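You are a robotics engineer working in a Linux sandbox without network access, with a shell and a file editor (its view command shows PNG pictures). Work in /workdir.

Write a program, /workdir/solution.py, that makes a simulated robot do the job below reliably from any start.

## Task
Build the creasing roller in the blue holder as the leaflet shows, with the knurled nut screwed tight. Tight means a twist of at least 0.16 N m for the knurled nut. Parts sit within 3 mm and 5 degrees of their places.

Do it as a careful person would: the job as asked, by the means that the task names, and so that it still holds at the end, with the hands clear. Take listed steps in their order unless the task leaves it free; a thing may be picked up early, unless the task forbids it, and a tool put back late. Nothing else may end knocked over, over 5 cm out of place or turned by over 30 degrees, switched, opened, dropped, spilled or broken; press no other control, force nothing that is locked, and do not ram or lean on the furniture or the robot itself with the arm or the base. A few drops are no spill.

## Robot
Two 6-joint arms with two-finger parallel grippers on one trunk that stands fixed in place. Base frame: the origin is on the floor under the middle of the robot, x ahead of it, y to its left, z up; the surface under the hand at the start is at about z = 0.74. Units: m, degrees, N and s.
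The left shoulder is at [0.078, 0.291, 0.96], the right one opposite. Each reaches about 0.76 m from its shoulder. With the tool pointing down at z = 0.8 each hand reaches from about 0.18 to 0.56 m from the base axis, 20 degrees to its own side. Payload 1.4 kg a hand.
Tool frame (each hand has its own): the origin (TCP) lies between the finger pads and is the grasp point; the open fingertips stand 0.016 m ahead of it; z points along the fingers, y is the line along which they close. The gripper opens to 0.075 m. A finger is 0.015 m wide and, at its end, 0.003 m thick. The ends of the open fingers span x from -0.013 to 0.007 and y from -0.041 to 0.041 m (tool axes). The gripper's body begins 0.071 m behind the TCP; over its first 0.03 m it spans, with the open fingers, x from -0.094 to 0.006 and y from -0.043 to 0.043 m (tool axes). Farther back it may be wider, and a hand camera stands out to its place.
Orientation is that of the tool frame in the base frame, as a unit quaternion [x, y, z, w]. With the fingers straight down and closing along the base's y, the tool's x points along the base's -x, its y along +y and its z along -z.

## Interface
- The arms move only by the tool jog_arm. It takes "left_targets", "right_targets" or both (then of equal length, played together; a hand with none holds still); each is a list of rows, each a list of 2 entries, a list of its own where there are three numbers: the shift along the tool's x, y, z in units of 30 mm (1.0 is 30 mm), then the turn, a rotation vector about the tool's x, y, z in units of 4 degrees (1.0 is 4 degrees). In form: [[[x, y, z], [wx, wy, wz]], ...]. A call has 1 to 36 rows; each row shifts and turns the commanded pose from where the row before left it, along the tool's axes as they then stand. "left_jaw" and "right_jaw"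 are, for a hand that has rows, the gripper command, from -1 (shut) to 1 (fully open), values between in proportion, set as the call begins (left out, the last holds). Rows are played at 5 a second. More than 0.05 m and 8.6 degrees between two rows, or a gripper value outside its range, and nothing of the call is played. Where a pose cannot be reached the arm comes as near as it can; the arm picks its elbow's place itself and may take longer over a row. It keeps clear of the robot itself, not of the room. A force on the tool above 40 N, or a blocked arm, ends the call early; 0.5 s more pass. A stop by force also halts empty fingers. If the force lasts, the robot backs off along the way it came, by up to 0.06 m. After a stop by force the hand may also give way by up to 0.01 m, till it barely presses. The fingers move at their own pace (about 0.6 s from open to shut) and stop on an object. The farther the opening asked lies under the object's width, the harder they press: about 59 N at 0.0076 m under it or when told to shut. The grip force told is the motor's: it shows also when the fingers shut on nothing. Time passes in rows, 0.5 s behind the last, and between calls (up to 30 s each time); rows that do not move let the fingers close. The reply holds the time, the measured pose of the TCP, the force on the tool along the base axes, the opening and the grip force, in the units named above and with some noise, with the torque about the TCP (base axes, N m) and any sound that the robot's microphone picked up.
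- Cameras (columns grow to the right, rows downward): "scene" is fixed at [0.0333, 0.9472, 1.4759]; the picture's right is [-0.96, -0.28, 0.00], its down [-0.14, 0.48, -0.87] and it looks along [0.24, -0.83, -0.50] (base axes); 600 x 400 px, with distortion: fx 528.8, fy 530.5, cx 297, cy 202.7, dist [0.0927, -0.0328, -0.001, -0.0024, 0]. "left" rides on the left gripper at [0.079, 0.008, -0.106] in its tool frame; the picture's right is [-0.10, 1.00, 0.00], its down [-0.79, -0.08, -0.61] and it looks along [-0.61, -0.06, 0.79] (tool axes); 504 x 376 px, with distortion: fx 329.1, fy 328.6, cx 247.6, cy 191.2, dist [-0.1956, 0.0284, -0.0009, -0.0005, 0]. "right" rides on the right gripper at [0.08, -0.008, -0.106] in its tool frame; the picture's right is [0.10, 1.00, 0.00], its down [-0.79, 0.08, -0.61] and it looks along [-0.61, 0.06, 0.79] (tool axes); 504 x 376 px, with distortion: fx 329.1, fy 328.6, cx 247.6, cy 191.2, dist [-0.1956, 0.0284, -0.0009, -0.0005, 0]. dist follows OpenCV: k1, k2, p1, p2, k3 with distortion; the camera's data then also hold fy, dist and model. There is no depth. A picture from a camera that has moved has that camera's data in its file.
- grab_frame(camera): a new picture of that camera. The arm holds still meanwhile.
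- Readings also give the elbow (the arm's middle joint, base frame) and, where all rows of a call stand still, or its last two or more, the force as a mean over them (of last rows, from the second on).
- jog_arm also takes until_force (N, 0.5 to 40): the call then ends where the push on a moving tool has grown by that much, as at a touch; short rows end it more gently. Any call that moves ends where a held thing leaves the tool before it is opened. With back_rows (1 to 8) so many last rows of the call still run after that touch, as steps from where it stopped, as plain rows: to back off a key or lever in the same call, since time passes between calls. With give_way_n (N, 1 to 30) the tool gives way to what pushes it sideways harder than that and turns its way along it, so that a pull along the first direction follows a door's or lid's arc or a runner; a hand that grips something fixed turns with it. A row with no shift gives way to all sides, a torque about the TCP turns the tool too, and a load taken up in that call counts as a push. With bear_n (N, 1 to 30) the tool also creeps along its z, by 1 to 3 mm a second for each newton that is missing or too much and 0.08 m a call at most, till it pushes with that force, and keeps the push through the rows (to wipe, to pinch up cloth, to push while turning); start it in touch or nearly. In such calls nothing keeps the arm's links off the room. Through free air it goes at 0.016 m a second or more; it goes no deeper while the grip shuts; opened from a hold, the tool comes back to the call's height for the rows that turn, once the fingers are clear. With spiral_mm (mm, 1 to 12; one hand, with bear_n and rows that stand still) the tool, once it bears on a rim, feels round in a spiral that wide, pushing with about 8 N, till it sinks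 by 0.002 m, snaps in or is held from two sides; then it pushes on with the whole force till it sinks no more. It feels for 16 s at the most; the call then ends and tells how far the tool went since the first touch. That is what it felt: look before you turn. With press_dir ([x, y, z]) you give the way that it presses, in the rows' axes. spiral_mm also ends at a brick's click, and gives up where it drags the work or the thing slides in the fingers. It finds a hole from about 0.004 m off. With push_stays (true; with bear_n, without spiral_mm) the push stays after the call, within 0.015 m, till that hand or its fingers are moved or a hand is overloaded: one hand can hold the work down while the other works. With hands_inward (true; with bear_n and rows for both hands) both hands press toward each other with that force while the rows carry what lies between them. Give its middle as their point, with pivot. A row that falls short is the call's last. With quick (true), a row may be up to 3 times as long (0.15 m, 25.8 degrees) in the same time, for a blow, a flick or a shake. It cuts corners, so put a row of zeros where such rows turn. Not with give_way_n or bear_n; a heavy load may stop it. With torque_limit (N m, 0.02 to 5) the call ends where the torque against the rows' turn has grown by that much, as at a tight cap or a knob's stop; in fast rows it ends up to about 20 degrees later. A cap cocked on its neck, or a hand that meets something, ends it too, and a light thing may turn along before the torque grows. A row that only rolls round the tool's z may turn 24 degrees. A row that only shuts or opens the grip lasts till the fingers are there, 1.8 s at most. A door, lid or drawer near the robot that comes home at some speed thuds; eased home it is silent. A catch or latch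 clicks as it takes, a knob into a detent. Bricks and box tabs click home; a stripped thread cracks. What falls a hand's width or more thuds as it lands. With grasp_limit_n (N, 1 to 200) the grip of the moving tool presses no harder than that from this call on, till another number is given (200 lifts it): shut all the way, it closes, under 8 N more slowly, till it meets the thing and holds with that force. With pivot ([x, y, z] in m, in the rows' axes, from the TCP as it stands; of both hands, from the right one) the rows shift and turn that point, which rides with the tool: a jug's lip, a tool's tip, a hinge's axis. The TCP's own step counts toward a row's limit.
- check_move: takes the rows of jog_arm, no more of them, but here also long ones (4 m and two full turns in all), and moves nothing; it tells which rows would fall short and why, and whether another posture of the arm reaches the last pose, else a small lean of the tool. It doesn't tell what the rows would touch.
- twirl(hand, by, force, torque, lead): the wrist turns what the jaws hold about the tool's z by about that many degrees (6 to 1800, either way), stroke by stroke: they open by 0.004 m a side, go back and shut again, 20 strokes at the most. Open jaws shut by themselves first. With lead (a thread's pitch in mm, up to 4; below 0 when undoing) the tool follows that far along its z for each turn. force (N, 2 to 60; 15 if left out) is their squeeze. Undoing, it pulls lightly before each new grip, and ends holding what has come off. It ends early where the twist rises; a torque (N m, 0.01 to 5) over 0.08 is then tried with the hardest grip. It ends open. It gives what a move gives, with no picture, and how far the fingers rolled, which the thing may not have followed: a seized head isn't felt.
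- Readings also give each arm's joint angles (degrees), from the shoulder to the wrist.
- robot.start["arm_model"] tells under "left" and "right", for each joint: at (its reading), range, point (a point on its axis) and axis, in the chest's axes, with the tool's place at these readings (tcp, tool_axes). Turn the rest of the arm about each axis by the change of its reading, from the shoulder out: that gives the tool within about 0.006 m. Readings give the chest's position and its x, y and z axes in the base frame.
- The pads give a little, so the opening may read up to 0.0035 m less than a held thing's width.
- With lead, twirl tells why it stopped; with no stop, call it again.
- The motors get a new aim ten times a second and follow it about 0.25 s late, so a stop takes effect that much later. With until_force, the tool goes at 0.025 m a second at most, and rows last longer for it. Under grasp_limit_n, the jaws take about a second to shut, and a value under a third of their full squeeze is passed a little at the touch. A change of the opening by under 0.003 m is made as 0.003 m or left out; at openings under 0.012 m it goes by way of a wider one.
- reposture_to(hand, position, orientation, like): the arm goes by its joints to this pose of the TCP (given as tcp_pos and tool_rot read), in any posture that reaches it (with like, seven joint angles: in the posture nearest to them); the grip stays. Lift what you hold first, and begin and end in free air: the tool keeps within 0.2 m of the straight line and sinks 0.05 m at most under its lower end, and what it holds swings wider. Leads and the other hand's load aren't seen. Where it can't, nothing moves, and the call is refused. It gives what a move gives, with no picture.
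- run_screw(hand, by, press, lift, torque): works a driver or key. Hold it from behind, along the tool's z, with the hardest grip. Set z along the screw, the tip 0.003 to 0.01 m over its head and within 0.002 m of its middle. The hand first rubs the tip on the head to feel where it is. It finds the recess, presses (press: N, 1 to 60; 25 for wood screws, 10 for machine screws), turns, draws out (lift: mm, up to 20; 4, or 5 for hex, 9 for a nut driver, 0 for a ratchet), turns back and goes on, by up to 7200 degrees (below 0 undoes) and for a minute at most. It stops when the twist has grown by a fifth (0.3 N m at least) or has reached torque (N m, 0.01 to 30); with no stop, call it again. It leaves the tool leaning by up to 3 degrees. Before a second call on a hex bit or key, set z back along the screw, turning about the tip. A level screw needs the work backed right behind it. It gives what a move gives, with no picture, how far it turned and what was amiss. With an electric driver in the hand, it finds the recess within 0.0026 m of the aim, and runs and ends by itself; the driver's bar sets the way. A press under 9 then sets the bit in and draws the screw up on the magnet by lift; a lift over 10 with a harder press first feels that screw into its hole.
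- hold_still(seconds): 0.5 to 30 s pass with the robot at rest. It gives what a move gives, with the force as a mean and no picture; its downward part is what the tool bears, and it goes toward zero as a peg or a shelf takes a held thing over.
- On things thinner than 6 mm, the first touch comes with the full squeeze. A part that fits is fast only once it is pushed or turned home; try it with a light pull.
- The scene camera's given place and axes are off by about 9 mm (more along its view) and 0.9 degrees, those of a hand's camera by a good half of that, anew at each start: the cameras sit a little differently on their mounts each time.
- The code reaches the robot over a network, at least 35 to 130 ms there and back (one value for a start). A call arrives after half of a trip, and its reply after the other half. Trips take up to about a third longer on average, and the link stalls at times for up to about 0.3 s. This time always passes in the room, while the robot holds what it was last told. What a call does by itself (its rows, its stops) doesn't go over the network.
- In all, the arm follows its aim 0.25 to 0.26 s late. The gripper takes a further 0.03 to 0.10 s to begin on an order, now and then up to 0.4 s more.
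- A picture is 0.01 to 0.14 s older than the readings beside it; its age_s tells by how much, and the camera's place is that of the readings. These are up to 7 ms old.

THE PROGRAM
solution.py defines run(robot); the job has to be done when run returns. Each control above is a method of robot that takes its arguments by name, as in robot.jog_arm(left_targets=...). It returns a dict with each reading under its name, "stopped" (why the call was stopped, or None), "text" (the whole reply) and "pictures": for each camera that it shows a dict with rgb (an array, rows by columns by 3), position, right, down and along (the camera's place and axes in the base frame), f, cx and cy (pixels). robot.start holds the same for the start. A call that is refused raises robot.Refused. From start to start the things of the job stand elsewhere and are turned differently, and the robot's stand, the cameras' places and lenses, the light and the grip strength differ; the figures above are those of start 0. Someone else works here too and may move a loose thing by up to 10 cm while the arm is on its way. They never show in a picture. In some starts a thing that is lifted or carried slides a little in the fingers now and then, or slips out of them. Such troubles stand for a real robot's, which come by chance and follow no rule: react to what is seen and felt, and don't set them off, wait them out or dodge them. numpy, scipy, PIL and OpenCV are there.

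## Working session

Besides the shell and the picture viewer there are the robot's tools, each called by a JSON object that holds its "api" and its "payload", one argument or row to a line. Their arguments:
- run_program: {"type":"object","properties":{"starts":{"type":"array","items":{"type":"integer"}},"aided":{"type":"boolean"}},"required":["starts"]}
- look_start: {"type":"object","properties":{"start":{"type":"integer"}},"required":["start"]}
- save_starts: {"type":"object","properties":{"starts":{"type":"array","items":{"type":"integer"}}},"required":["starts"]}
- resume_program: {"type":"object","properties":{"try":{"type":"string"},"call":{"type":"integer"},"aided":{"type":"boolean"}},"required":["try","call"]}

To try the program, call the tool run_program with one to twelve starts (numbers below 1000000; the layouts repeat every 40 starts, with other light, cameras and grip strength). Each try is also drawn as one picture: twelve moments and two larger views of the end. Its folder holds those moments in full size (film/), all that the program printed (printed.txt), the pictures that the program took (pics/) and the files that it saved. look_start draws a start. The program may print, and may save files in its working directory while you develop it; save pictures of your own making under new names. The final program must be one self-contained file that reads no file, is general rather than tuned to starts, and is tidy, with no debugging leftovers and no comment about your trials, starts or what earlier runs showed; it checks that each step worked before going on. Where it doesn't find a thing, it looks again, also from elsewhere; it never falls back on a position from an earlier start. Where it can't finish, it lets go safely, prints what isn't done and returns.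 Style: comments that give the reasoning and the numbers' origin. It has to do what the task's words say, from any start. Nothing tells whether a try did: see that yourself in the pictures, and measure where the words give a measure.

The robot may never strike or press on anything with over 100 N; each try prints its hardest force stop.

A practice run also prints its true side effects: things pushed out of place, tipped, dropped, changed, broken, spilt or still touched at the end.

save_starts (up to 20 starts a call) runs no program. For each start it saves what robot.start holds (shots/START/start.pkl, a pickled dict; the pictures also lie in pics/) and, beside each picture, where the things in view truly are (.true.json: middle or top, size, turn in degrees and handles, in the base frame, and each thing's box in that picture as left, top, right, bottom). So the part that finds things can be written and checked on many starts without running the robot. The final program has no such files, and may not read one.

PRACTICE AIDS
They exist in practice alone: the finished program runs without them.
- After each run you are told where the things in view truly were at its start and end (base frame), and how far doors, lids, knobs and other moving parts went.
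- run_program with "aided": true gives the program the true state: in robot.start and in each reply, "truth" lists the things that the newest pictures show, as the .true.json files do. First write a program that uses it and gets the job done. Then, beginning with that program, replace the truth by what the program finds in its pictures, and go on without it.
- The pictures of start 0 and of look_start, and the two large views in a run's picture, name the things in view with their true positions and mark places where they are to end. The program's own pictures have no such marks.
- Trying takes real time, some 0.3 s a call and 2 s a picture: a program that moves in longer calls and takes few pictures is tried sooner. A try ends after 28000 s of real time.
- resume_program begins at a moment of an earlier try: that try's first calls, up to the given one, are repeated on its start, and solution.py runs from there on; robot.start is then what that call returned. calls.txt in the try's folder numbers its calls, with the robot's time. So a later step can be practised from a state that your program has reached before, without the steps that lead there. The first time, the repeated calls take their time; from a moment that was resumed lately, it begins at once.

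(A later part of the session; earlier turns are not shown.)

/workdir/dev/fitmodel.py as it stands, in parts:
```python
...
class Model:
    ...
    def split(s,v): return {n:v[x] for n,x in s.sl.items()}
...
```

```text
truly, parts that move: gusset envelope right flap turns from 90 (shut) to 0 (open) degrees: -0 at the start, -0 to -0 on the way, -0 at the end; gusset envelope right gusset turns from 90 (shut) to 0 (open) degrees: -0 at the start, -0 to -0 on the way, -0 at the end; gusset envelope top gusset turns from 90 (shut) to 0 (open) degrees: 0 at the start, 0 to 0 on the way, 0 at the end; gusset envelope bottom gusset turns from 90 (shut) to 0 (open) degrees: 0 at the start, 0 to 0 on the way, 0 at the end; gusset envelope top flap turns from 90 (shut) to 0 (open) degrees: 0 at the start, 0 to 0 on the way, 0 at the end; gusset envelope bottom flap turns from 90 (shut) to 0 (open) degrees: 0 at the start, 0 to 0 on the way, 0 at the end; gusset envelope tab turns from 90 (shut) to 0 (open) degrees: 0 at the start, 0 to 0 on the way, 0 at the end; gusset envelope left gusset turns from 90 (shut) to 0 (open) degrees: -0 at the start, -0 to -0 on the way, -0 at the end
The creasing roller is built and its nut is tight.

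start 310: the program ran to its end; ended at 763 s after 452 calls; force stops 0; side effects: none; picture: runs/049_start310/film.png
truly, at the start (base frame, m): steel spindle middle [0.364, 0.273, 0.824], turned -79.0 degrees; feed wheel middle [0.258, 0.125, 0.749], turned 86.0 degrees; short spacer middle [0.509, 0.05, 0.748], turned 177.0 degrees; creasing wheel middle [0.281, -0.037, 0.747], turned -36.0 degrees; long spacer middle [0.286, 0.193, 0.756], turned 1.0 degrees; creasing wheel middle [0.466, -0.013, 0.747], turned -106.0 degrees; steel collar middle [0.533, 0.127, 0.746], turned 159.0 degrees; knurled nut middle [0.397, -0.133, 0.747], turned 164.0 degrees; spindle block middle [0.364, 0.273, 0.755], turned -79.0 degrees; gusset envelope right flap middle [0.399, 0.481, 0.741], turned to -0.0 degrees (shut 90.0, open 0.0); gusset envelope right gusset middle [0.399, 0.51, 0.741], turned to -0.0 degrees (shut 90.0, open 0.0); gusset envelope bottom gusset middle [0.331, 0.6, 0.741], turned to 0.0 degrees (shut 90.0, open 0.0); gusset envelope bottom flap middle [0.283, 0.6, 0.741], turned to 0.0 degrees (shut 90.0, open 0.0); gusset envelope middle [0.399, 0.6, 0.741], turned -90.0 degrees
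truly, at the end (base frame, m): steel spindle middle [0.437, 0.1, 0.828], turned -93.0 degrees; feed wheel middle [0.437, 0.1, 0.789], turned 123.0 degrees; creasing wheel middle [0.437, 0.1, 0.867], turned -16.0 degrees; long spacer middle [0.437, 0.1, 0.844], turned 9.0 degrees; creasing wheel middle [0.437, 0.1, 0.821], turned -101.0 degrees; steel collar middle [0.437, 0.1, 0.88], turned 163.0 degrees; knurled nut middle [0.437, 0.1, 0.894], turned -175.0 degrees; spindle block middle [0.36, 0.272, 0.755], turned -79.0 degrees; gusset envelope right flap middle [0.399, 0.481, 0.741], turned to -0.0 degrees (shut 90.0, open 0.0); gusset envelope right gusset middle [0.399, 0.51, 0.741], turned to -0.0 degrees (shut 90.0, open 0.0); gusset envelope bottom flap middle [0.283, 0.6, 0.741], turned to 0.0 degrees (shut 90.0, open 0.0); gusset envelope bottom gusset middle [0.331, 0.6, 0.741], turned to 0.0 degrees (shut 90.0, open 0.0); gusset envelope middle [0.399, 0.6, 0.741], turned -90.0 degrees; gusset envelope top gusset middle [0.469, 0.6, 0.741], turned to 0.0 degrees (shut 90.0, open 0.0); gusset envelope top flap middle [0.504, 0.6, 0.741], turned to 0.0 degrees (shut 90.0, open 0.0); gusset envelope left gusset middle [0.399, 0.69, 0.741], turned to -0.0 degrees (shut 90.0, open 0.0)
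truly, parts that move: gusset envelope right flap turns from 90 (shut) to 0 (open) degrees: -0 at the start, -0 to -0 on the way, -0 at the end; gusset envelope right gusset turns from 90 (shut) to 0 (open) degrees: -0 at the start, -0 to -0 on the way, -0 at the end; gusset envelope bottom gusset turns from 90 (shut) to 0 (open) degrees: 0 at the start, 0 to 0 on the way, 0 at the end; gusset envelope bottom flap turns from 90 (shut) to 0 (open) degrees: 0 at the start, 0 to 0 on the way, 0 at the end; gusset envelope top gusset turns from 90 (shut) to 0 (open) degrees: 0 at the start, 0 to 0 on the way, 0 at the end; gusset envelope top flap turns from 90 (shut) to 0 (open) degrees: 0 at the start, 0 to 0 on the way, 0 at the end; gusset envelope tab turns from 90 (shut) to 0 (open) degrees: 0 at the start, 0 to 0 on the way, 0 at the end; gusset envelope left gusset turns from 90 (shut) to 0 (open) degrees: -0 at the start, -0 to -0 on the way, -0 at the end
The creasing roller is built and its nut is tight.

start 311: the program ran to its end; ended at 811 s after 475 calls; force stops 0; side effects: none; picture: runs/049_start311/film.png
truly, at the start (base frame, m): steel spindle middle [0.366, 0.185, 0.824], turned -108.0 degrees; feed wheel middle [0.304, 0.057, 0.749], turned 34.0 degrees; short spacer middle [0.408, -0.176, 0.748], turned -176.0 degrees; creasing wheel middle [0.386, 0.091, 0.747], turned 174.0 degrees; long spacer middle [0.554, -0.026, 0.756], turned 38.0 degrees; creasing wheel middle [0.569, -0.229, 0.747], turned -75.0 degrees; steel collar middle [0.513, -0.327, 0.746], turned -75.0 degrees; knurled nut middle [0.351, -0.049, 0.747], turned -150.0 degrees; spindle block middle [0.366, 0.185, 0.755], turned -108.0 degrees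; gusset envelope right flap middle [0.399, 0.381, 0.741], turned to -0.0 degrees (shut 90.0, open 0.0)
truly, at the end (base frame, m): steel spindle middle [0.437, 0.0, 0.828], turned -93.0 degrees; feed wheel middle [0.437, 0.0, 0.789], turned 16.0 degrees; short spacer middle [0.438, 0.0, 0.806], turned -161.0 degrees; creasing wheel middle [0.437, 0.0, 0.821], turned 159.0 degrees; long spacer middle [0.437, 0.0, 0.844], turned 44.0 degrees; creasing wheel middle [0.437, 0.0, 0.867], turned -48.0 degrees; steel collar middle [0.437, 0.0, 0.88], turned -36.0 degrees; knurled nut middle [0.437, 0.0, 0.894], turned -145.0 degrees; gusset envelope right flap middle [0.399, 0.381, 0.741], turned to -0.0 degrees (shut 90.0, open 0.0); spindle block middle [0.363, 0.187, 0.755], turned -108.0 degrees
truly, parts that move: gusset envelope right flap turns from 90 (shut) to 0 (open) degrees: -0 at the start, -0 to -0 on the way, -0 at the end; gusset envelope right gusset turns from 90 (shut) to 0 (open) degrees: -0 at the start, -0 to -0 on the way, -0 at the end; gusset envelope top gusset turns from 90 (shut) to 0 (open) degrees: 0 at the start, 0 to 0 on the way, 0 at the end; gusset envelope bottom flap turns from 90 (shut) to 0 (open) degrees: 0 at the start, 0 to 0 on the way, 0 at the end; gusset envelope bottom gusset turns from 90 (shut) to 0 (open) degrees: 0 at the start, 0 to 0 on the way, 0 at the end; gusset envelope top flap turns from 90 (shut) to 0 (open) degrees: 0 at the start, 0 to 0 on the way, 0 at the end; gusset envelope tab turns from 90 (shut) to 0 (open) degrees: 0 at the start, 0 to 0 on the way, 0 at the end; gusset envelope left gusset turns from 90 (shut) to 0 (open) degrees: -0 at the start, -0 to -0 on the way, -0 at the end
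The creasing roller is built and its nut is tight.
```

```bash
cd /workdir; ls runs/049_start300 runs/049_start300/pics; sed -n 30,82p runs/049_start300/calls.txt | cut -c1-230
```

```text
runs/049_start300:
calls.txt
film
film.png
pics
printed.txt
solution.py

runs/049_start300/pics:
000_left.json
000_left.png
000_right.json
000_right.png
000_scene.json
000_scene.png
004_left.json
004_left.png
006_left.json
006_left.png
009_left.json
009_left.png
011_left.json
011_left.png
014_left.json
014_left.png
016_left.json
016_left.png
019_left.json
019_left.png
023_right.json
023_right.png
025_right.json
025_right.png
028_right.json
028_right.png
030_right.json
030_right.png
033_right.json
033_right.png
035_right.json
035_right.png
038_right.json
038_right.png
044_left.json
044_left.png
046_left.json
046_left.png
052_left.json
052_left.png
053_left.json
053_left.png
056_left.json
056_left.png
058_left.json
058_left.png
061_left.json
061_left.png
063_left.json
063_left.png
065_left.json
065_left.png
068_left.json
068_left.png
070_left.json
070_left.png
074_left.json
074_left.png
087_left.json
087_left.png
088_left.json
088_left.png
091_left.json
091_left.png
093_left.json
093_left.png
095_left.json
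095_left.png
30 56.6 s grab_frame
31 79.7 s jog_arm
32 84.5 s jog_arm
33 88.6 s jog_arm
34 88.8 s grab_frame
35 91.5 s jog_arm
36 91.7 s grab_frame
37 93.5 s jog_arm
38 94.7 s jog_arm
39 95.8 s jog_arm
40 96.8 s jog_arm
41 96.9 s grab_frame
42 97.5 s grab_frame
43 101.3 s jog_arm
44 101.5 s grab_frame
45 106.0 s jog_arm
46 106.1 s grab_frame
47 108.3 s jog_arm
48 108.4 s grab_frame
49 110.6 s jog_arm
50 110.7 s grab_frame
51 112.7 s jog_arm
52 112.9 s grab_frame
53 115.1 s jog_arm
54 115.2 s grab_frame
55 117.7 s jog_arm
56 117.8 s grab_frame
57 119.7 s jog_arm
58 121.2 s jog_arm
59 121.3 s grab_frame
60 123.0 s jog_arm
61 124.2 s jog_arm
62 125.5 s jog_arm
63 126.8 s jog_arm
64 128.0 s jog_arm
65 129.2 s jog_arm
66 147.1 s jog_arm
67 148.9 s jog_arm
68 150.4 s jog_arm
69 151.7 s jog_arm
70 151.8 s grab_frame
71 152.9 s grab_frame
72 156.2 s jog_arm
73 156.3 s grab_frame
74 159.7 s jog_arm
75 159.9 s grab_frame
76 164.2 s jog_arm
77 164.4 s grab_frame
78 167.7 s jog_arm
79 168.7 s jog_arm
80 174.1 s jog_arm
81 174.9 s jog_arm
```

View /workdir/runs/049_start300/film.png

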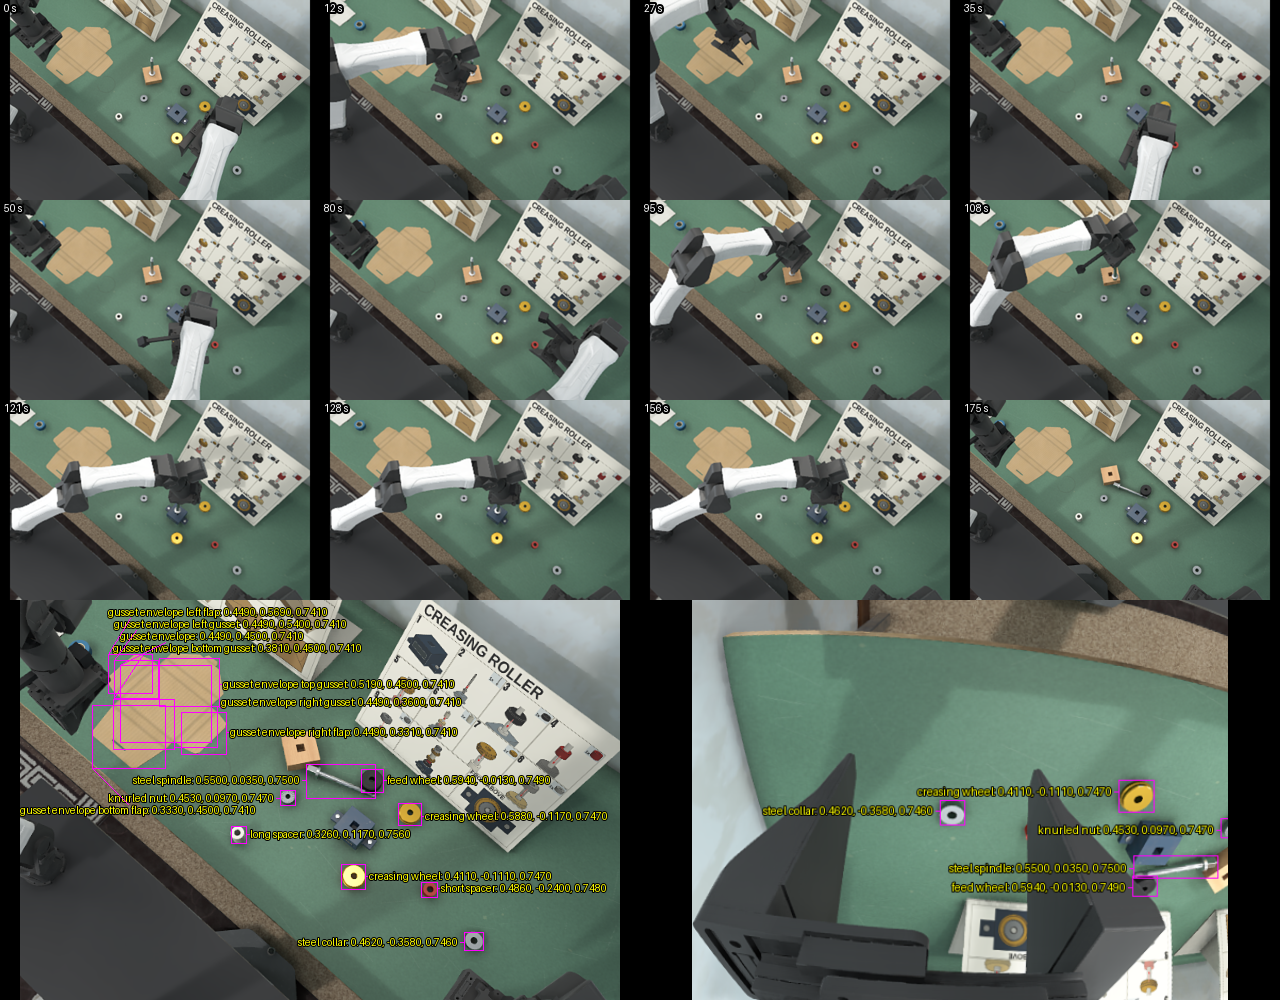

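```bash
cd /workdir; ls; ls runs | tail -20; ls runs/049_start300 runs/049_start300/pics | head -120; cat runs/049_start300/printed.txt
```

```text
dev
pics
runs
shots
solution.py
src
src_v1
src_v2
src_v3
src_v4
src_v5
src_v6
start0
v
048_start215
048_start218
048_start226
048_start227
048_start228
048_start231
048_start232
048_start244
049_start300
049_start301
049_start302
049_start303
049_start304
049_start305
049_start306
049_start307
049_start308
049_start309
049_start310
049_start311
runs/049_start300:
calls.txt
film
film.png
pics
printed.txt
solution.py

runs/049_start300/pics:
000_left.json
000_left.png
000_right.json
000_right.png
000_scene.json
000_scene.png
004_left.json
004_left.png
006_left.json
006_left.png
009_left.json
009_left.png
011_left.json
011_left.png
014_left.json
014_left.png
016_left.json
016_left.png
019_left.json
019_left.png
023_right.json
023_right.png
025_right.json
025_right.png
028_right.json
028_right.png
030_right.json
030_right.png
033_right.json
033_right.png
035_right.json
035_right.png
038_right.json
038_right.png
044_left.json
044_left.png
046_left.json
046_left.png
052_left.json
052_left.png
053_left.json
053_left.png
056_left.json
056_left.png
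058_left.json
058_left.png
061_left.json
061_left.png
063_left.json
063_left.png
065_left.json
065_left.png
068_left.json
068_left.png
070_left.json
070_left.png
074_left.json
074_left.png
087_left.json
087_left.png
088_left.json
088_left.png
091_left.json
091_left.png
093_left.json
093_left.png
095_left.json
095_left.png
Could not put the spindle into the holder: the spindle slipped out of the fingers.
Not done: put the spindle into the holder; put the feed wheel on; put the short spacer on; put the creasing wheel on; put the long spacer on; put the creasing wheel on; put the steel collar on; put the knurled nut on; screw the nut tight; take the hands away.
```

```bash
cd /workdir; cat runs/049_start300/calls.txt | cut -c1-220 | sed -n 1,120p
```

```text
1 2.9 s jog_arm
2 5.9 s jog_arm
3 6.1 s grab_frame
4 8.6 s jog_arm
5 8.7 s grab_frame
6 12.0 s jog_arm
7 12.1 s grab_frame
8 15.2 s jog_arm
9 15.4 s grab_frame
10 21.3 s jog_arm
11 21.4 s grab_frame
12 24.1 s jog_arm
13 24.2 s grab_frame
14 27.3 s jog_arm
15 27.5 s grab_frame
16 32.0 s jog_arm
17 34.9 s jog_arm
18 35.0 s grab_frame
19 37.5 s jog_arm
20 37.7 s grab_frame
21 41.0 s jog_arm
22 41.1 s grab_frame
23 44.2 s jog_arm
24 44.4 s grab_frame
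25 50.3 s jog_arm
26 50.5 s grab_frame
27 53.2 s jog_arm
28 53.3 s grab_frame
29 56.5 s jog_arm
30 56.6 s grab_frame
31 79.7 s jog_arm
32 84.5 s jog_arm
33 88.6 s jog_arm
34 88.8 s grab_frame
35 91.5 s jog_arm
36 91.7 s grab_frame
37 93.5 s jog_arm
38 94.7 s jog_arm
39 95.8 s jog_arm
40 96.8 s jog_arm
41 96.9 s grab_frame
42 97.5 s grab_frame
43 101.3 s jog_arm
44 101.5 s grab_frame
45 106.0 s jog_arm
46 106.1 s grab_frame
47 108.3 s jog_arm
48 108.4 s grab_frame
49 110.6 s jog_arm
50 110.7 s grab_frame
51 112.7 s jog_arm
52 112.9 s grab_frame
53 115.1 s jog_arm
54 115.2 s grab_frame
55 117.7 s jog_arm
56 117.8 s grab_frame
57 119.7 s jog_arm
58 121.2 s jog_arm
59 121.3 s grab_frame
60 123.0 s jog_arm
61 124.2 s jog_arm
62 125.5 s jog_arm
63 126.8 s jog_arm
64 128.0 s jog_arm
65 129.2 s jog_arm
66 147.1 s jog_arm
67 148.9 s jog_arm
68 150.4 s jog_arm
69 151.7 s jog_arm
70 151.8 s grab_frame
71 152.9 s grab_frame
72 156.2 s jog_arm
73 156.3 s grab_frame
74 159.7 s jog_arm
75 159.9 s grab_frame
76 164.2 s jog_arm
77 164.4 s grab_frame
78 167.7 s jog_arm
79 168.7 s jog_arm
80 174.1 s jog_arm
81 174.9 s jog_arm
```

```bash
cd /workdir; cat > /tmp/mont.py <<'EOF'
import sys,cv2,numpy as np
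fs=sys.argv[1:]
ims=[]
for f in fs:
    im=cv2.imread(f)
    cv2.putText(im,f.split('/')[-1],(5,20),0,0.6,(0,255,255),2)
    ims.append(im)
while len(ims)%3: ims.append(np.zeros_like(ims[0]))
rows=[np.hstack(ims[i:i+3]) for i in range(0,len(ims),3)]
cv2.imwrite('/workdir/v/a.png',np.vstack(rows))
EOF
p=runs/049_start300/pics; python /tmp/mont.py $p/053_left.png $p/056_left.png $p/065_left.png $p/070_left.png $p/074_left.png $p/087_left.png $p/088_left.png $p/091_left.png $p/093_left.png; grep -n "def " src/e_job.py src/f_steps.py src/d_motion.py
```

```text
src/e_job.py:21:def holding(tilt, height):
src/e_job.py:26:def holding_ring(kind, tilt, spare=0.0025):
src/e_job.py:38:    def __init__(self, robot):
src/e_job.py:49:    def marks(self, kind):
src/e_job.py:54:    def frame(self, mark, z=TABLE):
src/e_job.py:57:    def axis(self, z):
src/e_job.py:61:    def shoot(self, hand):
src/e_job.py:67:    def search(self, photo):
src/e_job.py:78:    def look(self, hand):
src/e_job.py:92:    def lookouts(self, swing=0):
src/e_job.py:97:    def survey(self):
src/e_job.py:114:    def find(self, kind, near):
src/e_job.py:116:        def offside(lookout):
src/e_job.py:132:    def sight(self, hand, mark):
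src/e_job.py:151:    def posts(self, but=None, spindle=True):
src/e_job.py:170:    def overhead(self, hand, angles):
src/e_job.py:177:    def route(self, hand, goal):
src/e_job.py:183:        def room(angles):
src/e_job.py:206:    def travel(self, hand, target):
src/e_job.py:212:    def drive(self, hand, target):
src/e_job.py:223:    def park(self, hand):
src/e_job.py:230:    def stance(self, hand, frame, grip, lifts, opening, posts):
src/e_job.py:245:    def plan_spindle(self, block):
src/e_job.py:264:    def best_stance(self, hand, place, grip, lifts, opening, posts):
src/e_job.py:276:    def plan_ring(self, mark, goal, lifts, tilts):
src/e_job.py:295:    def plan_strokes(self):
src/e_job.py:308:    def free_spot(self, near):
src/f_steps.py:21:    def measure_held(self, hand, standing=False):
src/f_steps.py:30:    def grasp(self, hand, kind, frame, width):
src/f_steps.py:46:    def set_down(self, hand, spot, yaw):
src/f_steps.py:56:    def empty_hands(self):
src/f_steps.py:63:    def sits(self, hand, kind, level):
src/f_steps.py:78:    def inspect(self, hand, kind, level):
src/f_steps.py:93:    def take_spindle(self):
src/f_steps.py:106:            def source():
src/f_steps.py:129:    def carry(self, hand, goal):
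src/f_steps.py:154:    def mount_spindle(self):
src/f_steps.py:159:        def over(lift):
src/f_steps.py:193:    def pick(self, mark, plan):
src/f_steps.py:197:        def source():
src/f_steps.py:200:        def clear():
src/f_steps.py:220:    def fetch(self, kind, near):
src/f_steps.py:247:    def thread_on(self, plan, level):
src/f_steps.py:253:        def over(lift, x=0.0, y=0.0):
src/f_steps.py:289:    def stack(self, kind):
src/f_steps.py:318:    def screw_nut(self):
src/f_steps.py:323:        def at(yaw, lift=0.0):
src/f_steps.py:327:        def yaw_now():
src/f_steps.py:367:    def tighten(self, hand, poses):
src/f_steps.py:379:    def let_go(self):
src/f_steps.py:387:def run(robot):
src/d_motion.py:10:def line(a, b, step=0.02, angle=6.0):
src/d_motion.py:17:def hand_balls(opening):
src/d_motion.py:32:def carried(frame, balls):
src/d_motion.py:36:def balls_round(kind):
src/d_motion.py:43:    def __init__(self, kind, grip, width):
src/d_motion.py:46:    def measure(self, photo, tool, standing):
src/d_motion.py:70:    def __init__(self, robot, name, chart):
src/d_motion.py:78:    def read(self, reply):
src/d_motion.py:94:    def true_angles(self, angles):
src/d_motion.py:98:    def frames(self, angles):
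src/d_motion.py:102:    def tool(self, angles):
src/d_motion.py:106:    def pose(self):
src/d_motion.py:110:    def held_frame(self):
src/d_motion.py:114:    def load(self):
src/d_motion.py:120:    def reach(self, target, guess, caution=1.0):
src/d_motion.py:134:    def reach_toward(self, target, guess, caution, most):
src/d_motion.py:143:    def bearing(self, place):
src/d_motion.py:147:    def balls(self, angles, shape):
src/d_motion.py:154:    def jog(self, rows, **options):
src/d_motion.py:169:    def jog_through(self, stops, **options):
src/d_motion.py:182:    def follow(self, poses, **options):
src/d_motion.py:189:    def slide(self, target, step=0.02, **options):
src/d_motion.py:192:    def settle(self, target, across=0.0005, along=0.001, tries=6):
src/d_motion.py:202:    def sink(self, target, step=0.004, push=0.009):
src/d_motion.py:223:    def feel(self, width):
src/d_motion.py:228:    def jaws(self, opening):
src/d_motion.py:232:    def photo(self):
src/d_motion.py:243:    def past_fingers(self, photo):
src/d_motion.py:250:    def tool_in(self, photo):
src/d_motion.py:261:def bare_mat(photos):
src/d_motion.py:270:def leaflet_front(points, bare):
src/d_motion.py:278:def clearance(balls, posts, front):
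```

View /workdir/v/a.png

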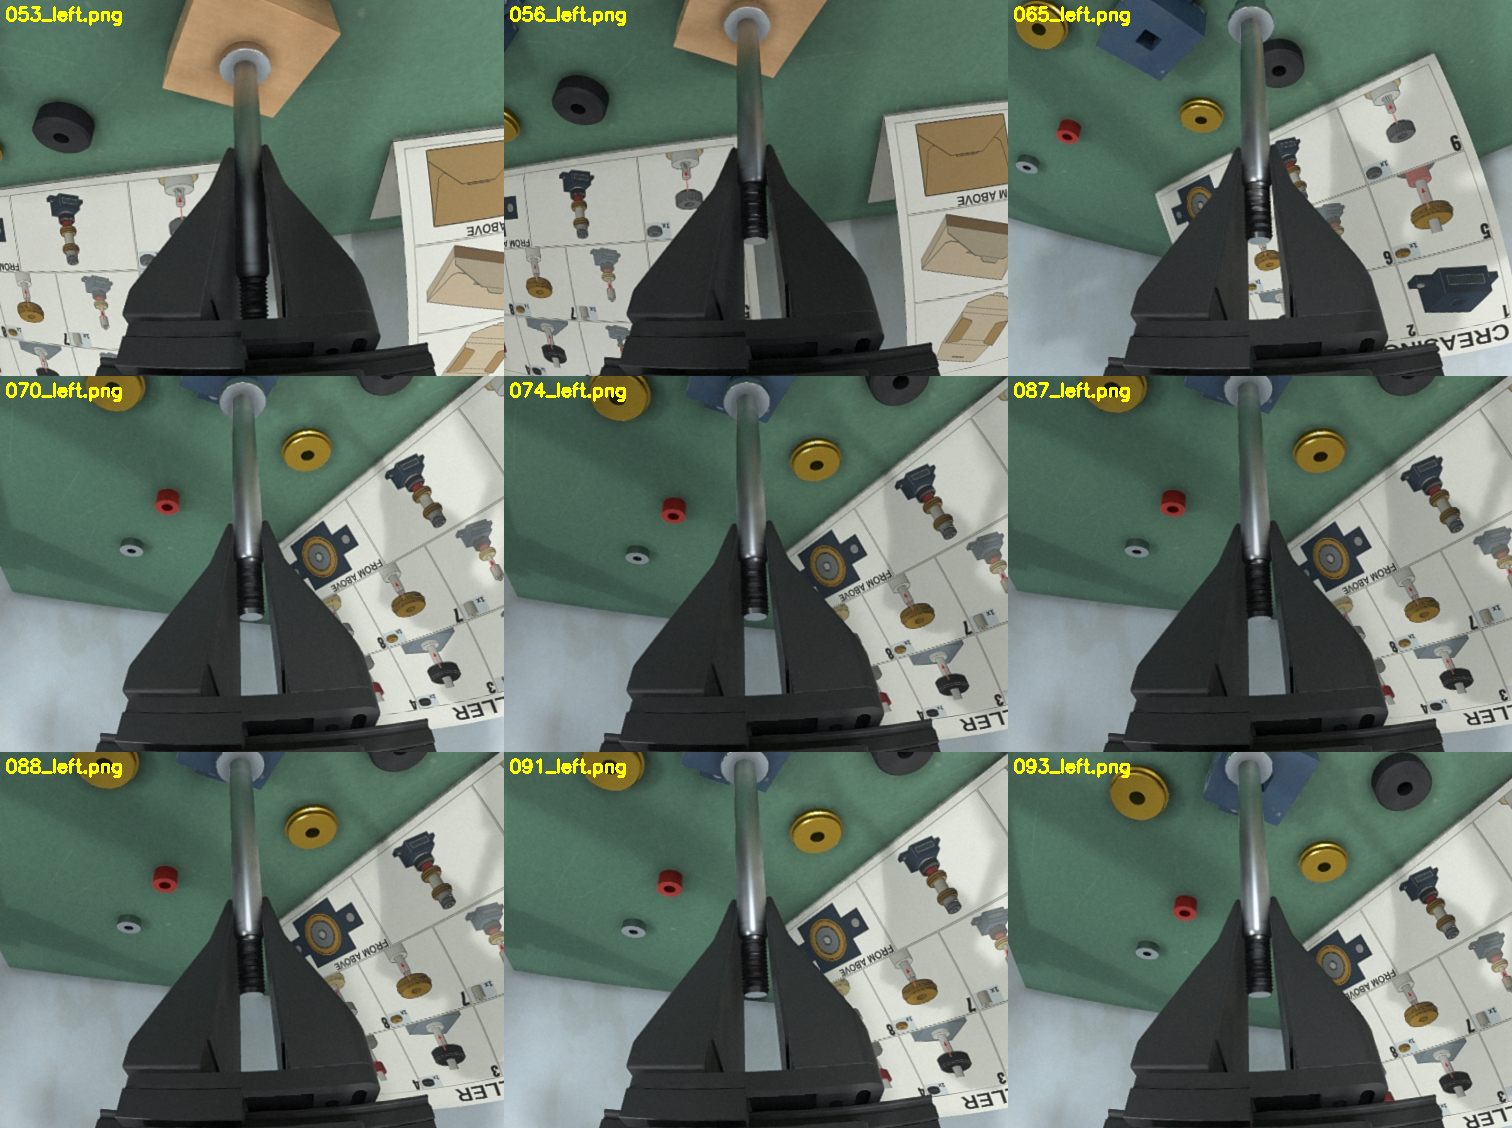

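```bash
cd /workdir; cat src/f_steps.py
```

```text
# ----------------------------------------------------------------------------------------
# The job itself.
# ----------------------------------------------------------------------------------------
BACK = pose((-0.05, 0, 0.03))   # the way by which open fingers leave the spindle
TRIES = 8
# A bore catches the tip from 1.4 mm (nut) or 2.5 mm off. If that fails twice, the aim is varied
# in steps of that size, along the camera's view (x) and across it.
AIMS = np.array([(0, 0), (0, 0), (-1, 0), (0, 0), (0, 1), (0, -1), (1, 0), (-1, 1), (-1, -1)])
# A hand that leans by more than 30 degrees sees too little of the bore in its fingers to aim
# it. A ring that needs such a lean, or one toward the robot, is first put down elsewhere.
DIRECT_TILTS = (10, 15, 20, 0, 25, 30)
ALL_TILTS = (10, 0, 20, -10, 30, 35, -20, 40, 45, 50)


class Job(Bench):

    # -- Holding ---------------------------------------------------------------------------

    def measure_held(self, hand, standing=False):
        """Takes a picture and brings the grip up to date with it; returns the picture."""
        photo, held = self.look(hand), hand.held
        seen = held.measure(photo, hand.tool_in(photo), standing)
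        note("  held", *held.last, "at", (hand.pose @ inverse(held.grip))[:3, 3] * 1e3, truth(self, held.kind.name))
        if not seen:
            raise Askew("the %s sits badly in the fingers" % held.kind.name)
        return photo

    def grasp(self, hand, kind, frame, width):
        """Shuts the fingers on a thing that stands at a frame; says whether they have it."""
        # 4.5 mm under the width gives about 25 N. That is ample for a ring, and fingers that
        # cannot snap shut do not flick it away if it slips. The spindle needs the full grip.
        hand.jaws(0 if kind is SPINDLE else width - 0.0045)
        note("  grasp", hand.opening, width, hand.reply[hand.name + "_gripper_force"])
        if abs(hand.opening - width) > 0.0025:
            return False
        hand.held = Held(kind, inverse(frame) @ hand.pose, hand.opening)
        try:
            if kind is SPINDLE or frame[2, :3] @ hand.pose[:3, 2] < -np.cos(np.radians(33)):
                self.measure_held(hand, standing=True)
        except Askew:
            return False
        return True

    def set_down(self, hand, spot, yaw):
        """Stands what the hand holds on the mat."""
        held = hand.held
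        self.travel(hand, spun(yaw, spot + 0.04 * UP) @ held.grip)
        hand.slide(spun(yaw, spot + 0.015 * UP) @ held.grip, 0.008)
        hand.sink(spun(yaw, spot - 0.01 * UP) @ held.grip, push=0.007)
        hand.jaws(held.width + 0.02)
        hand.slide(raised(hand.pose, 0.05), 0.01)
        self.look(hand)

    def empty_hands(self):
        for hand in self.hands:
            if hand.held:
                hand.slide(raised(hand.pose, 0.02), 0.005)
                spot = self.free_spot(HANDY)
                self.set_down(hand, spot, hand.bearing(spot))

    def sits(self, hand, kind, level):
        """Whether a picture shows a part's top round the spindle, with its bottom at a level."""
        photo = hand.past_fingers(self.look(hand))
        middle = self.axis(level + kind.height)
        toward = unit((photo.camera.pose[:3, 3] - middle) * (1, 1, 0))
        face = np.vstack([circle(0.0085), circle(kind.radius - 0.004)])
        # The shaft hides a strip of the far half.
        face = face[(face @ toward > 0) | (abs(face @ np.cross(UP, toward)) > 0.008)]
        points = middle + face + np.vstack([np.zeros(3), circle(0.002, count=8)])[:, None]
        shown = photo.shows(points)
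        tinted = has_tint(photo.tones_at(points), kind.tint) & shown
        shares = tinted.sum(1) / np.maximum(shown.sum(1), len(face) / 2)
        note("  sits", kind.name, round(shares.max(), 2), round(shown.mean(), 2), truth(self, kind.name))
        return shares.max() > 0.6

    def inspect(self, hand, kind, level):
        """The same from where the hand is and, in case of doubt, from other sides."""
        if self.sits(hand, kind, level):
            return True
        spot = self.axis(level + kind.height + 0.05)
        for offset in (0, 35, -35):
            target = spun(hand.bearing(spot) + offset, spot) @ pose((-0.07, 0, 0)) @ holding(25, 0)
            if hand.reach(target, hand.arm.zero) is not None:
                self.travel(hand, target)
                if self.sits(hand, kind, level):
                    return True
        return False

    # -- The spindle -----------------------------------------------------------------------

    def take_spindle(self):
        """Grips the spindle in its block; returns the plan."""
        near = self.axis(TABLE)
        for _ in range(TRIES):
            block = self.find(BLOCK, near)
            near, plan = self.chart.place(block), self.plan_spindle(block)
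            if plan is None:
                # Something beyond the table may have looked like it.
                block.gone = True
                continue
            hand = plan.hand
            note("spindle", hand.name, round(plan.cost, 2), plan.tilt)

            def source():
                return self.frame(block, BLOCK_LEVEL) @ spun(plan.pick)

            hand.jaws(plan.opening)
            self.travel(hand, source() @ BACK @ plan.grip)
            block = self.sight(hand, block)
            if not block:
                continue
            hand.slide(raised(source(), 0.008) @ plan.grip, 0.01)
            block = self.sight(hand, block)
            if block:
                hand.sink(source() @ plan.grip)
                hand.settle(source() @ plan.grip, 0.0007, 0.002)
                # The block is loose, and may shift a little in the grip and again in the lift.
                block = self.chart.renew(block)
                if self.grasp(hand, SPINDLE, source(), 2 * SHAFT_RADIUS):
                    self.chart.renew(block)
                    self.in_block = False
                    return plan
                hand.jaws(plan.opening)
            hand.slide(hand.pose @ inverse(plan.grip) @ BACK @ plan.grip)
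        raise Trouble("the spindle could not be gripped")

    def carry(self, hand, goal):
        """Brings the held spindle to a frame; returns (photo, frame) pairs from the way.

        It goes low and in stages of 5 cm: if it slides, its foot meets the mat before its
        tip has left the fingers, and the next picture shows that before it has dragged far.
        """
        shots = []
        for _ in range(3 * TRIES):
            try:
                shots.append((self.measure_held(hand), hand.held_frame))
            except Askew:
                hand.slide(raised(hand.pose, 0.008), 0.004)
                continue
            stages = line(hand.held_frame, goal, 0.05, 30)
            missing = gap(stages[0], goal)
            if missing[2] > 0.006:
                # Rising, the hand trails its command by about 5 mm.
                hand.slide(raised(hand.pose, missing[2] + 0.005), 0.004)
            elif np.linalg.norm(missing[:2]) > 0.005 or np.linalg.norm(missing[3:]) > 0.04:
                stages[1][2, 3] = goal[2, 3]
                hand.slide(stages[1] @ hand.held.grip, 0.012)
            else:
                return shots
        raise Trouble("the spindle could not be carried to the holder")

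    def mount_spindle(self):
        plan = self.take_spindle()
        hand, held, yaw = plan.hand, plan.hand.held, plan.place
        source = raised(hand.held_frame, HOLDER_TOP + 0.016 - BLOCK_LEVEL)

        def over(lift):
            """The spindle's frame with its foot's end so high over the holder's top."""
            return self.frame(self.holder, HOLDER_TOP + lift) @ spun(yaw)

        for attempt in range(TRIES):
            if attempt:
                # It may have turned in the fingers. The way back to the block shows its foot.
                foot = find_foot(self.carry(hand, source) + self.carry(hand, over(0.016)))
                yaw -= (yaw + foot + 45) % 90 - 45
                note("  yaw", yaw, plan.place)
            self.carry(hand, over(0.016))
            hand.sink(over(0.003) @ held.grip)
            with suppress(Askew):
                self.measure_held(hand)
                hand.settle(over(0.003) @ held.grip, 0.0004, 0.0025)
                note("  aimed", gap(over(0), hand.held_frame)[:3] * 1e3)
                if hand.sink(over(-0.008) @ held.grip, 0.003) > 0.004:
                    hand.feel(0.003)
                    note("  felt", gap(over(0), hand.held_frame)[:3] * 1e3)
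                hand.sink(over(-FOOT - 0.001) @ held.grip, 0.005)
                # It is only let go where a picture shows at least half of its foot in the socket.
                self.measure_held(hand)
                if hand.held_frame[2, 3] < HOLDER_TOP - FOOT / 2:
                    break
        else:
            raise Trouble("the spindle's foot would not go into the socket")
        hand.jaws(plan.opening)
        hand.slide(over(-FOOT) @ BACK @ held.grip, 0.01)
        self.built = [(FLANGE_RADIUS, SOCKET_LEVEL + FLANGE), (SHAFT_RADIUS, TIP_LEVEL)]
        if not self.inspect(hand, SPINDLE, SOCKET_LEVEL):
            raise Trouble("the spindle does not stand in the holder")

    # -- The rings -------------------------------------------------------------------------

    def pick(self, mark, plan):
        """Takes a ring off the mat; says whether the hand has it."""
        hand, kind = plan.hand, mark.kind

        def source():
            return spun(plan.pick, self.frame(mark)[:3, 3])

        def clear():
            return mark and self.stance(hand, source(), plan.grip, (0,), plan.opening - 0.002,
                                        self.posts(mark)) is not None

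        hand.jaws(plan.opening)
        self.travel(hand, raised(source(), 0.05) @ plan.grip)
        mark = self.sight(hand, mark)
        if not clear():
            return False
        hand.slide(raised(source(), kind.height / 2 + 0.012) @ plan.grip, 0.008)
        mark = self.sight(hand, mark)
        if clear():
            hand.sink(source() @ plan.grip, 0.008)
            hand.settle(source() @ plan.grip, 0.001, 0.002)
            mark.gone = True
            if not self.grasp(hand, kind, source(), 2 * kind.radius):
                hand.jaws(plan.opening)
        hand.slide(raised(hand.pose, max(TABLE + 0.06 - hand.pose[2, 3], 0.001)), 0.01)
        return hand.held is not None

    def fetch(self, kind, near):
        """Gets a ring into a hand that can bring it over the spindle; returns the plan."""
        failed = []
        for _ in range(TRIES):
            mark = self.find(kind, near)
            near, spot = self.chart.place(mark), None
            # A lean of the hand that has failed twice is not tried again.
            direct, other = ([tilt for tilt in tilts if failed.count(tilt) < 2]
                             for tilts in (DIRECT_TILTS, ALL_TILTS))
            plan = self.plan_ring(mark, self.axis(TIP_LEVEL), (0.022, -0.05), direct)
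            if plan is None:
                spot = self.free_spot(HANDY)
                plan = self.plan_ring(mark, spot, (0.04, 0), other)
            if plan is None:
                # Something beyond the table may have looked like it.
                mark.gone = True
                continue
            note(kind.name, plan.hand.name, round(plan.cost, 2), plan.tilt, spot)
            if not self.pick(mark, plan):
                failed.append(plan.tilt)
            elif spot is None:
                return plan
            else:
                self.set_down(plan.hand, spot, plan.place)
                near = spot
        raise Trouble("the %s could not be gripped" % kind.name)

    def thread_on(self, plan, level):
        """Brings the held ring over the tip and down the spindle, as near to a level as it goes."""
        hand, held = plan.hand, plan.hand.held
        kind, tip = held.kind, self.axis(TIP_LEVEL)
        aside = kind.radius + 0.018

        def over(lift, x=0.0, y=0.0):
            return spun(plan.place, tip) @ pose((x, y, lift)) @ held.grip

        self.travel(hand, over(0.022, y=aside))
        for attempt, aim in enumerate(AIMS * (kind.bore - END_RADIUS)):
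            if attempt % 3 == 0:
                # From beside it, one picture shows both the ring and the tip.
                for side in (aside, -aside):
                    hand.slide(over(0.022, y=side), 0.01)
                    photo = hand.past_fingers(self.measure_held(hand))
                    seen = find_tip(photo, self.axis(TIP_LEVEL), spun(hand.bearing(tip))[:3, 1])
                    note("  tip", seen is not None, seen is not None and (seen - self.axis(TIP_LEVEL)) * 1e3, self.axis(TIP_LEVEL) * 1e3, truth(self, "spindle"))
                    if seen is not None:
                        tip = seen
                        break
                hand.slide(over(0.022), 0.01)
            hand.slide(over(0.013, *aim), 0.005)
            hand.sink(over(0.005, *aim))
            self.measure_held(hand)
            hand.settle(over(0.003, *aim), 0.0005, 0.0015)
            note("  aimed", gap(over(0), hand.pose)[:3] * 1e3)
            if hand.sink(over(-0.009, *aim), 0.003) < 0.004:
                break
            note("  on the tip")
            hand.slide(over(0.022), 0.005)
        else:
            raise Askew("the %s would not go over the tip" % kind.name)
        # The tip must stay 5 mm short of the gripper's body; the ring slides the rest.
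        depth = min(TIP_LEVEL - level - 0.001,
                    apply(held.grip, PAD)[2] - 0.076 / held.grip[2, 2] - 0.011)
        hand.sink(over(-min(depth, 0.03)), 0.005)
        hand.sink(over(-depth), 0.012)
        note("  down", gap(over(-depth), hand.pose)[2:3] * 1e3, round(depth, 4))
        hand.jaws(2 * kind.radius + 0.016)
        hand.slide(hand.pose @ inverse(held.grip) @ BACK @ held.grip, 0.01)

    def stack(self, kind):
        level = TIP_LEVEL - NUT_ENTRY if kind is NUT else self.built[-2][1]
        near = HANDY
        for _ in range(TRIES):
            try:
                self.empty_hands()
                plan = self.fetch(kind, near)
                self.thread_on(plan, level)
                if not self.inspect(plan.hand, kind, level):
                    raise Trouble("the %s has not gone down to its place" % kind.name)
                break
            except Askew as trouble:
                print("Trying again: %s." % trouble)
            except Slipped as slip:
                print("Trying again: %s." % slip)
                note(slip)
                hand, near = slip.hand, slip.hand.pose[:3, 3]
                hand.jaws(WIDE)
                hand.slide(raised(hand.pose, 0.03), 0.01)
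                # It may have fallen right onto the spindle.
                if (np.linalg.norm((near - self.axis(TIP_LEVEL))[:2]) < 0.03
                        and self.inspect(hand, kind, level)):
                    break
        else:
            raise Trouble("%d tries were not enough" % TRIES)
        self.built.insert(-1, (kind.radius, level + kind.height))

    # -- The nut ---------------------------------------------------------------------------

    def screw_nut(self):
        hand, grip, first, last = self.plan_strokes()
        note("strokes", hand.name, round(np.degrees(np.arcsin(grip[0, 2]))), first, last)
        seat, turned, snug = self.built[-3][1], 0.0, False

        def at(yaw, lift=0.0):
            level = max(TIP_LEVEL - NUT_ENTRY - PITCH * turned / 360, seat)
            return spun(yaw, self.axis(TIP_LEVEL) + (level + lift - TIP_LEVEL) * UP) @ grip

        def yaw_now():
            frame = hand.pose @ inverse(grip)
            return np.degrees(np.arctan2(frame[1, 0], frame[0, 0]))

        middle = (first + last) / 2
        hand.jaws(NUT_OPENING)
        self.travel(hand, at(middle, 0.03))
        self.look(hand)
        hand.slide(at(middle, 0.03), 0.01)
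        hand.slide(at(middle, 0.008), 0.008)
        hand.sink(at(middle))
        # The nut has about six turns to go, and up to one more before its thread takes.
        while turned < 10 * 360:
            yaws = np.linspace(yaw_now(), first, int(abs(first - yaw_now()) / 7) + 2)
            hand.follow([hand.pose] + [at(yaw) for yaw in yaws[1:]])
            self.look(hand)
            hand.settle(at(first), 0.001, 0.0015, 3)
            hand.jaws(0)
            if abs(hand.opening - 2 * NUT.radius) > 0.003:
                raise Trouble("the fingers missed the nut")
            if not snug:
                # Aiming 2 mm low presses the nut into its thread with about 2 N.
                stroke = [at(yaw, -0.002 - PITCH * (first - yaw) / 360)
                          for yaw in np.arange(first - 6, last - 1, -6)]
                snug = not hand.follow([at(first)] + stroke, torque_limit=0.2)
            elif self.tighten(hand, [at(yaw) for yaw in np.arange(first, last, -2)[:36]]):
                break
            else:
                snug = False
            note("  stroke", round(turned), round(yaw_now()), gap(at(yaw_now()), hand.pose)[:3] * 1e3,
                 hand.reply[hand.name + "_ft_torque"], snug, truth(self, NUT.name))
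            turned += first - yaw_now()
            hand.jaws(NUT_OPENING)
        else:
            raise Trouble("the nut turns without getting tight")
        hand.jaws(NUT_OPENING)
        hand.slide(raised(hand.pose, 0.03), 0.01)
        if turned < 4.5 * 360 or not self.inspect(hand, NUT, seat):
            raise Trouble("the nut is stiff, but not down on the collar")

    def tighten(self, hand, poses):
        """Turns on in small steps; says whether the twist has passed 0.16 N m for sure."""
        twists = []
        for step in zip(poses, poses[1:]):
            hand.follow(step)
            twists.append(hand.reply[hand.name + "_ft_torque"][2])
            if twists[-1] > 0.42:
                break
        note("  twists", twists)
        # The wrist's friction adds up to 0.1 N m to the reading.
        return len(twists) > 1 and np.mean(twists[-2:]) > 0.16 + 0.1

    def let_go(self):
        """Leaves nothing in the fingers, and both hands out of the way."""
        self.empty_hands()
        for hand in self.hands:
            hand.jaws(min(hand.opening + 0.012, WIDE))
            self.park(hand)


def run(robot):
    job = Job(robot)
    steps = [("look the bench over", job.survey),
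             ("put the spindle into the holder", job.mount_spindle),
             *[("put the %s on" % kind.name, partial(job.stack, kind)) for kind in (*STACK, NUT)],
             ("screw the nut tight", job.screw_nut),
             ("take the hands away", job.let_go)]
    for number, (name, step) in enumerate(steps):
        try:
            step()
            mark_step(job, number)
        except (Trouble, robot.Refused) as trouble:
            print("Could not %s: %s." % (name, trouble))
            print("Not done: %s." % "; ".join(name for name, _ in steps[number:]))
            try:
                job.let_go()
            except (Trouble, robot.Refused) as trouble:
                print("Could not take the hands away: %s." % trouble)
            return
    print("The creasing roller is built and its nut is tight.")
```

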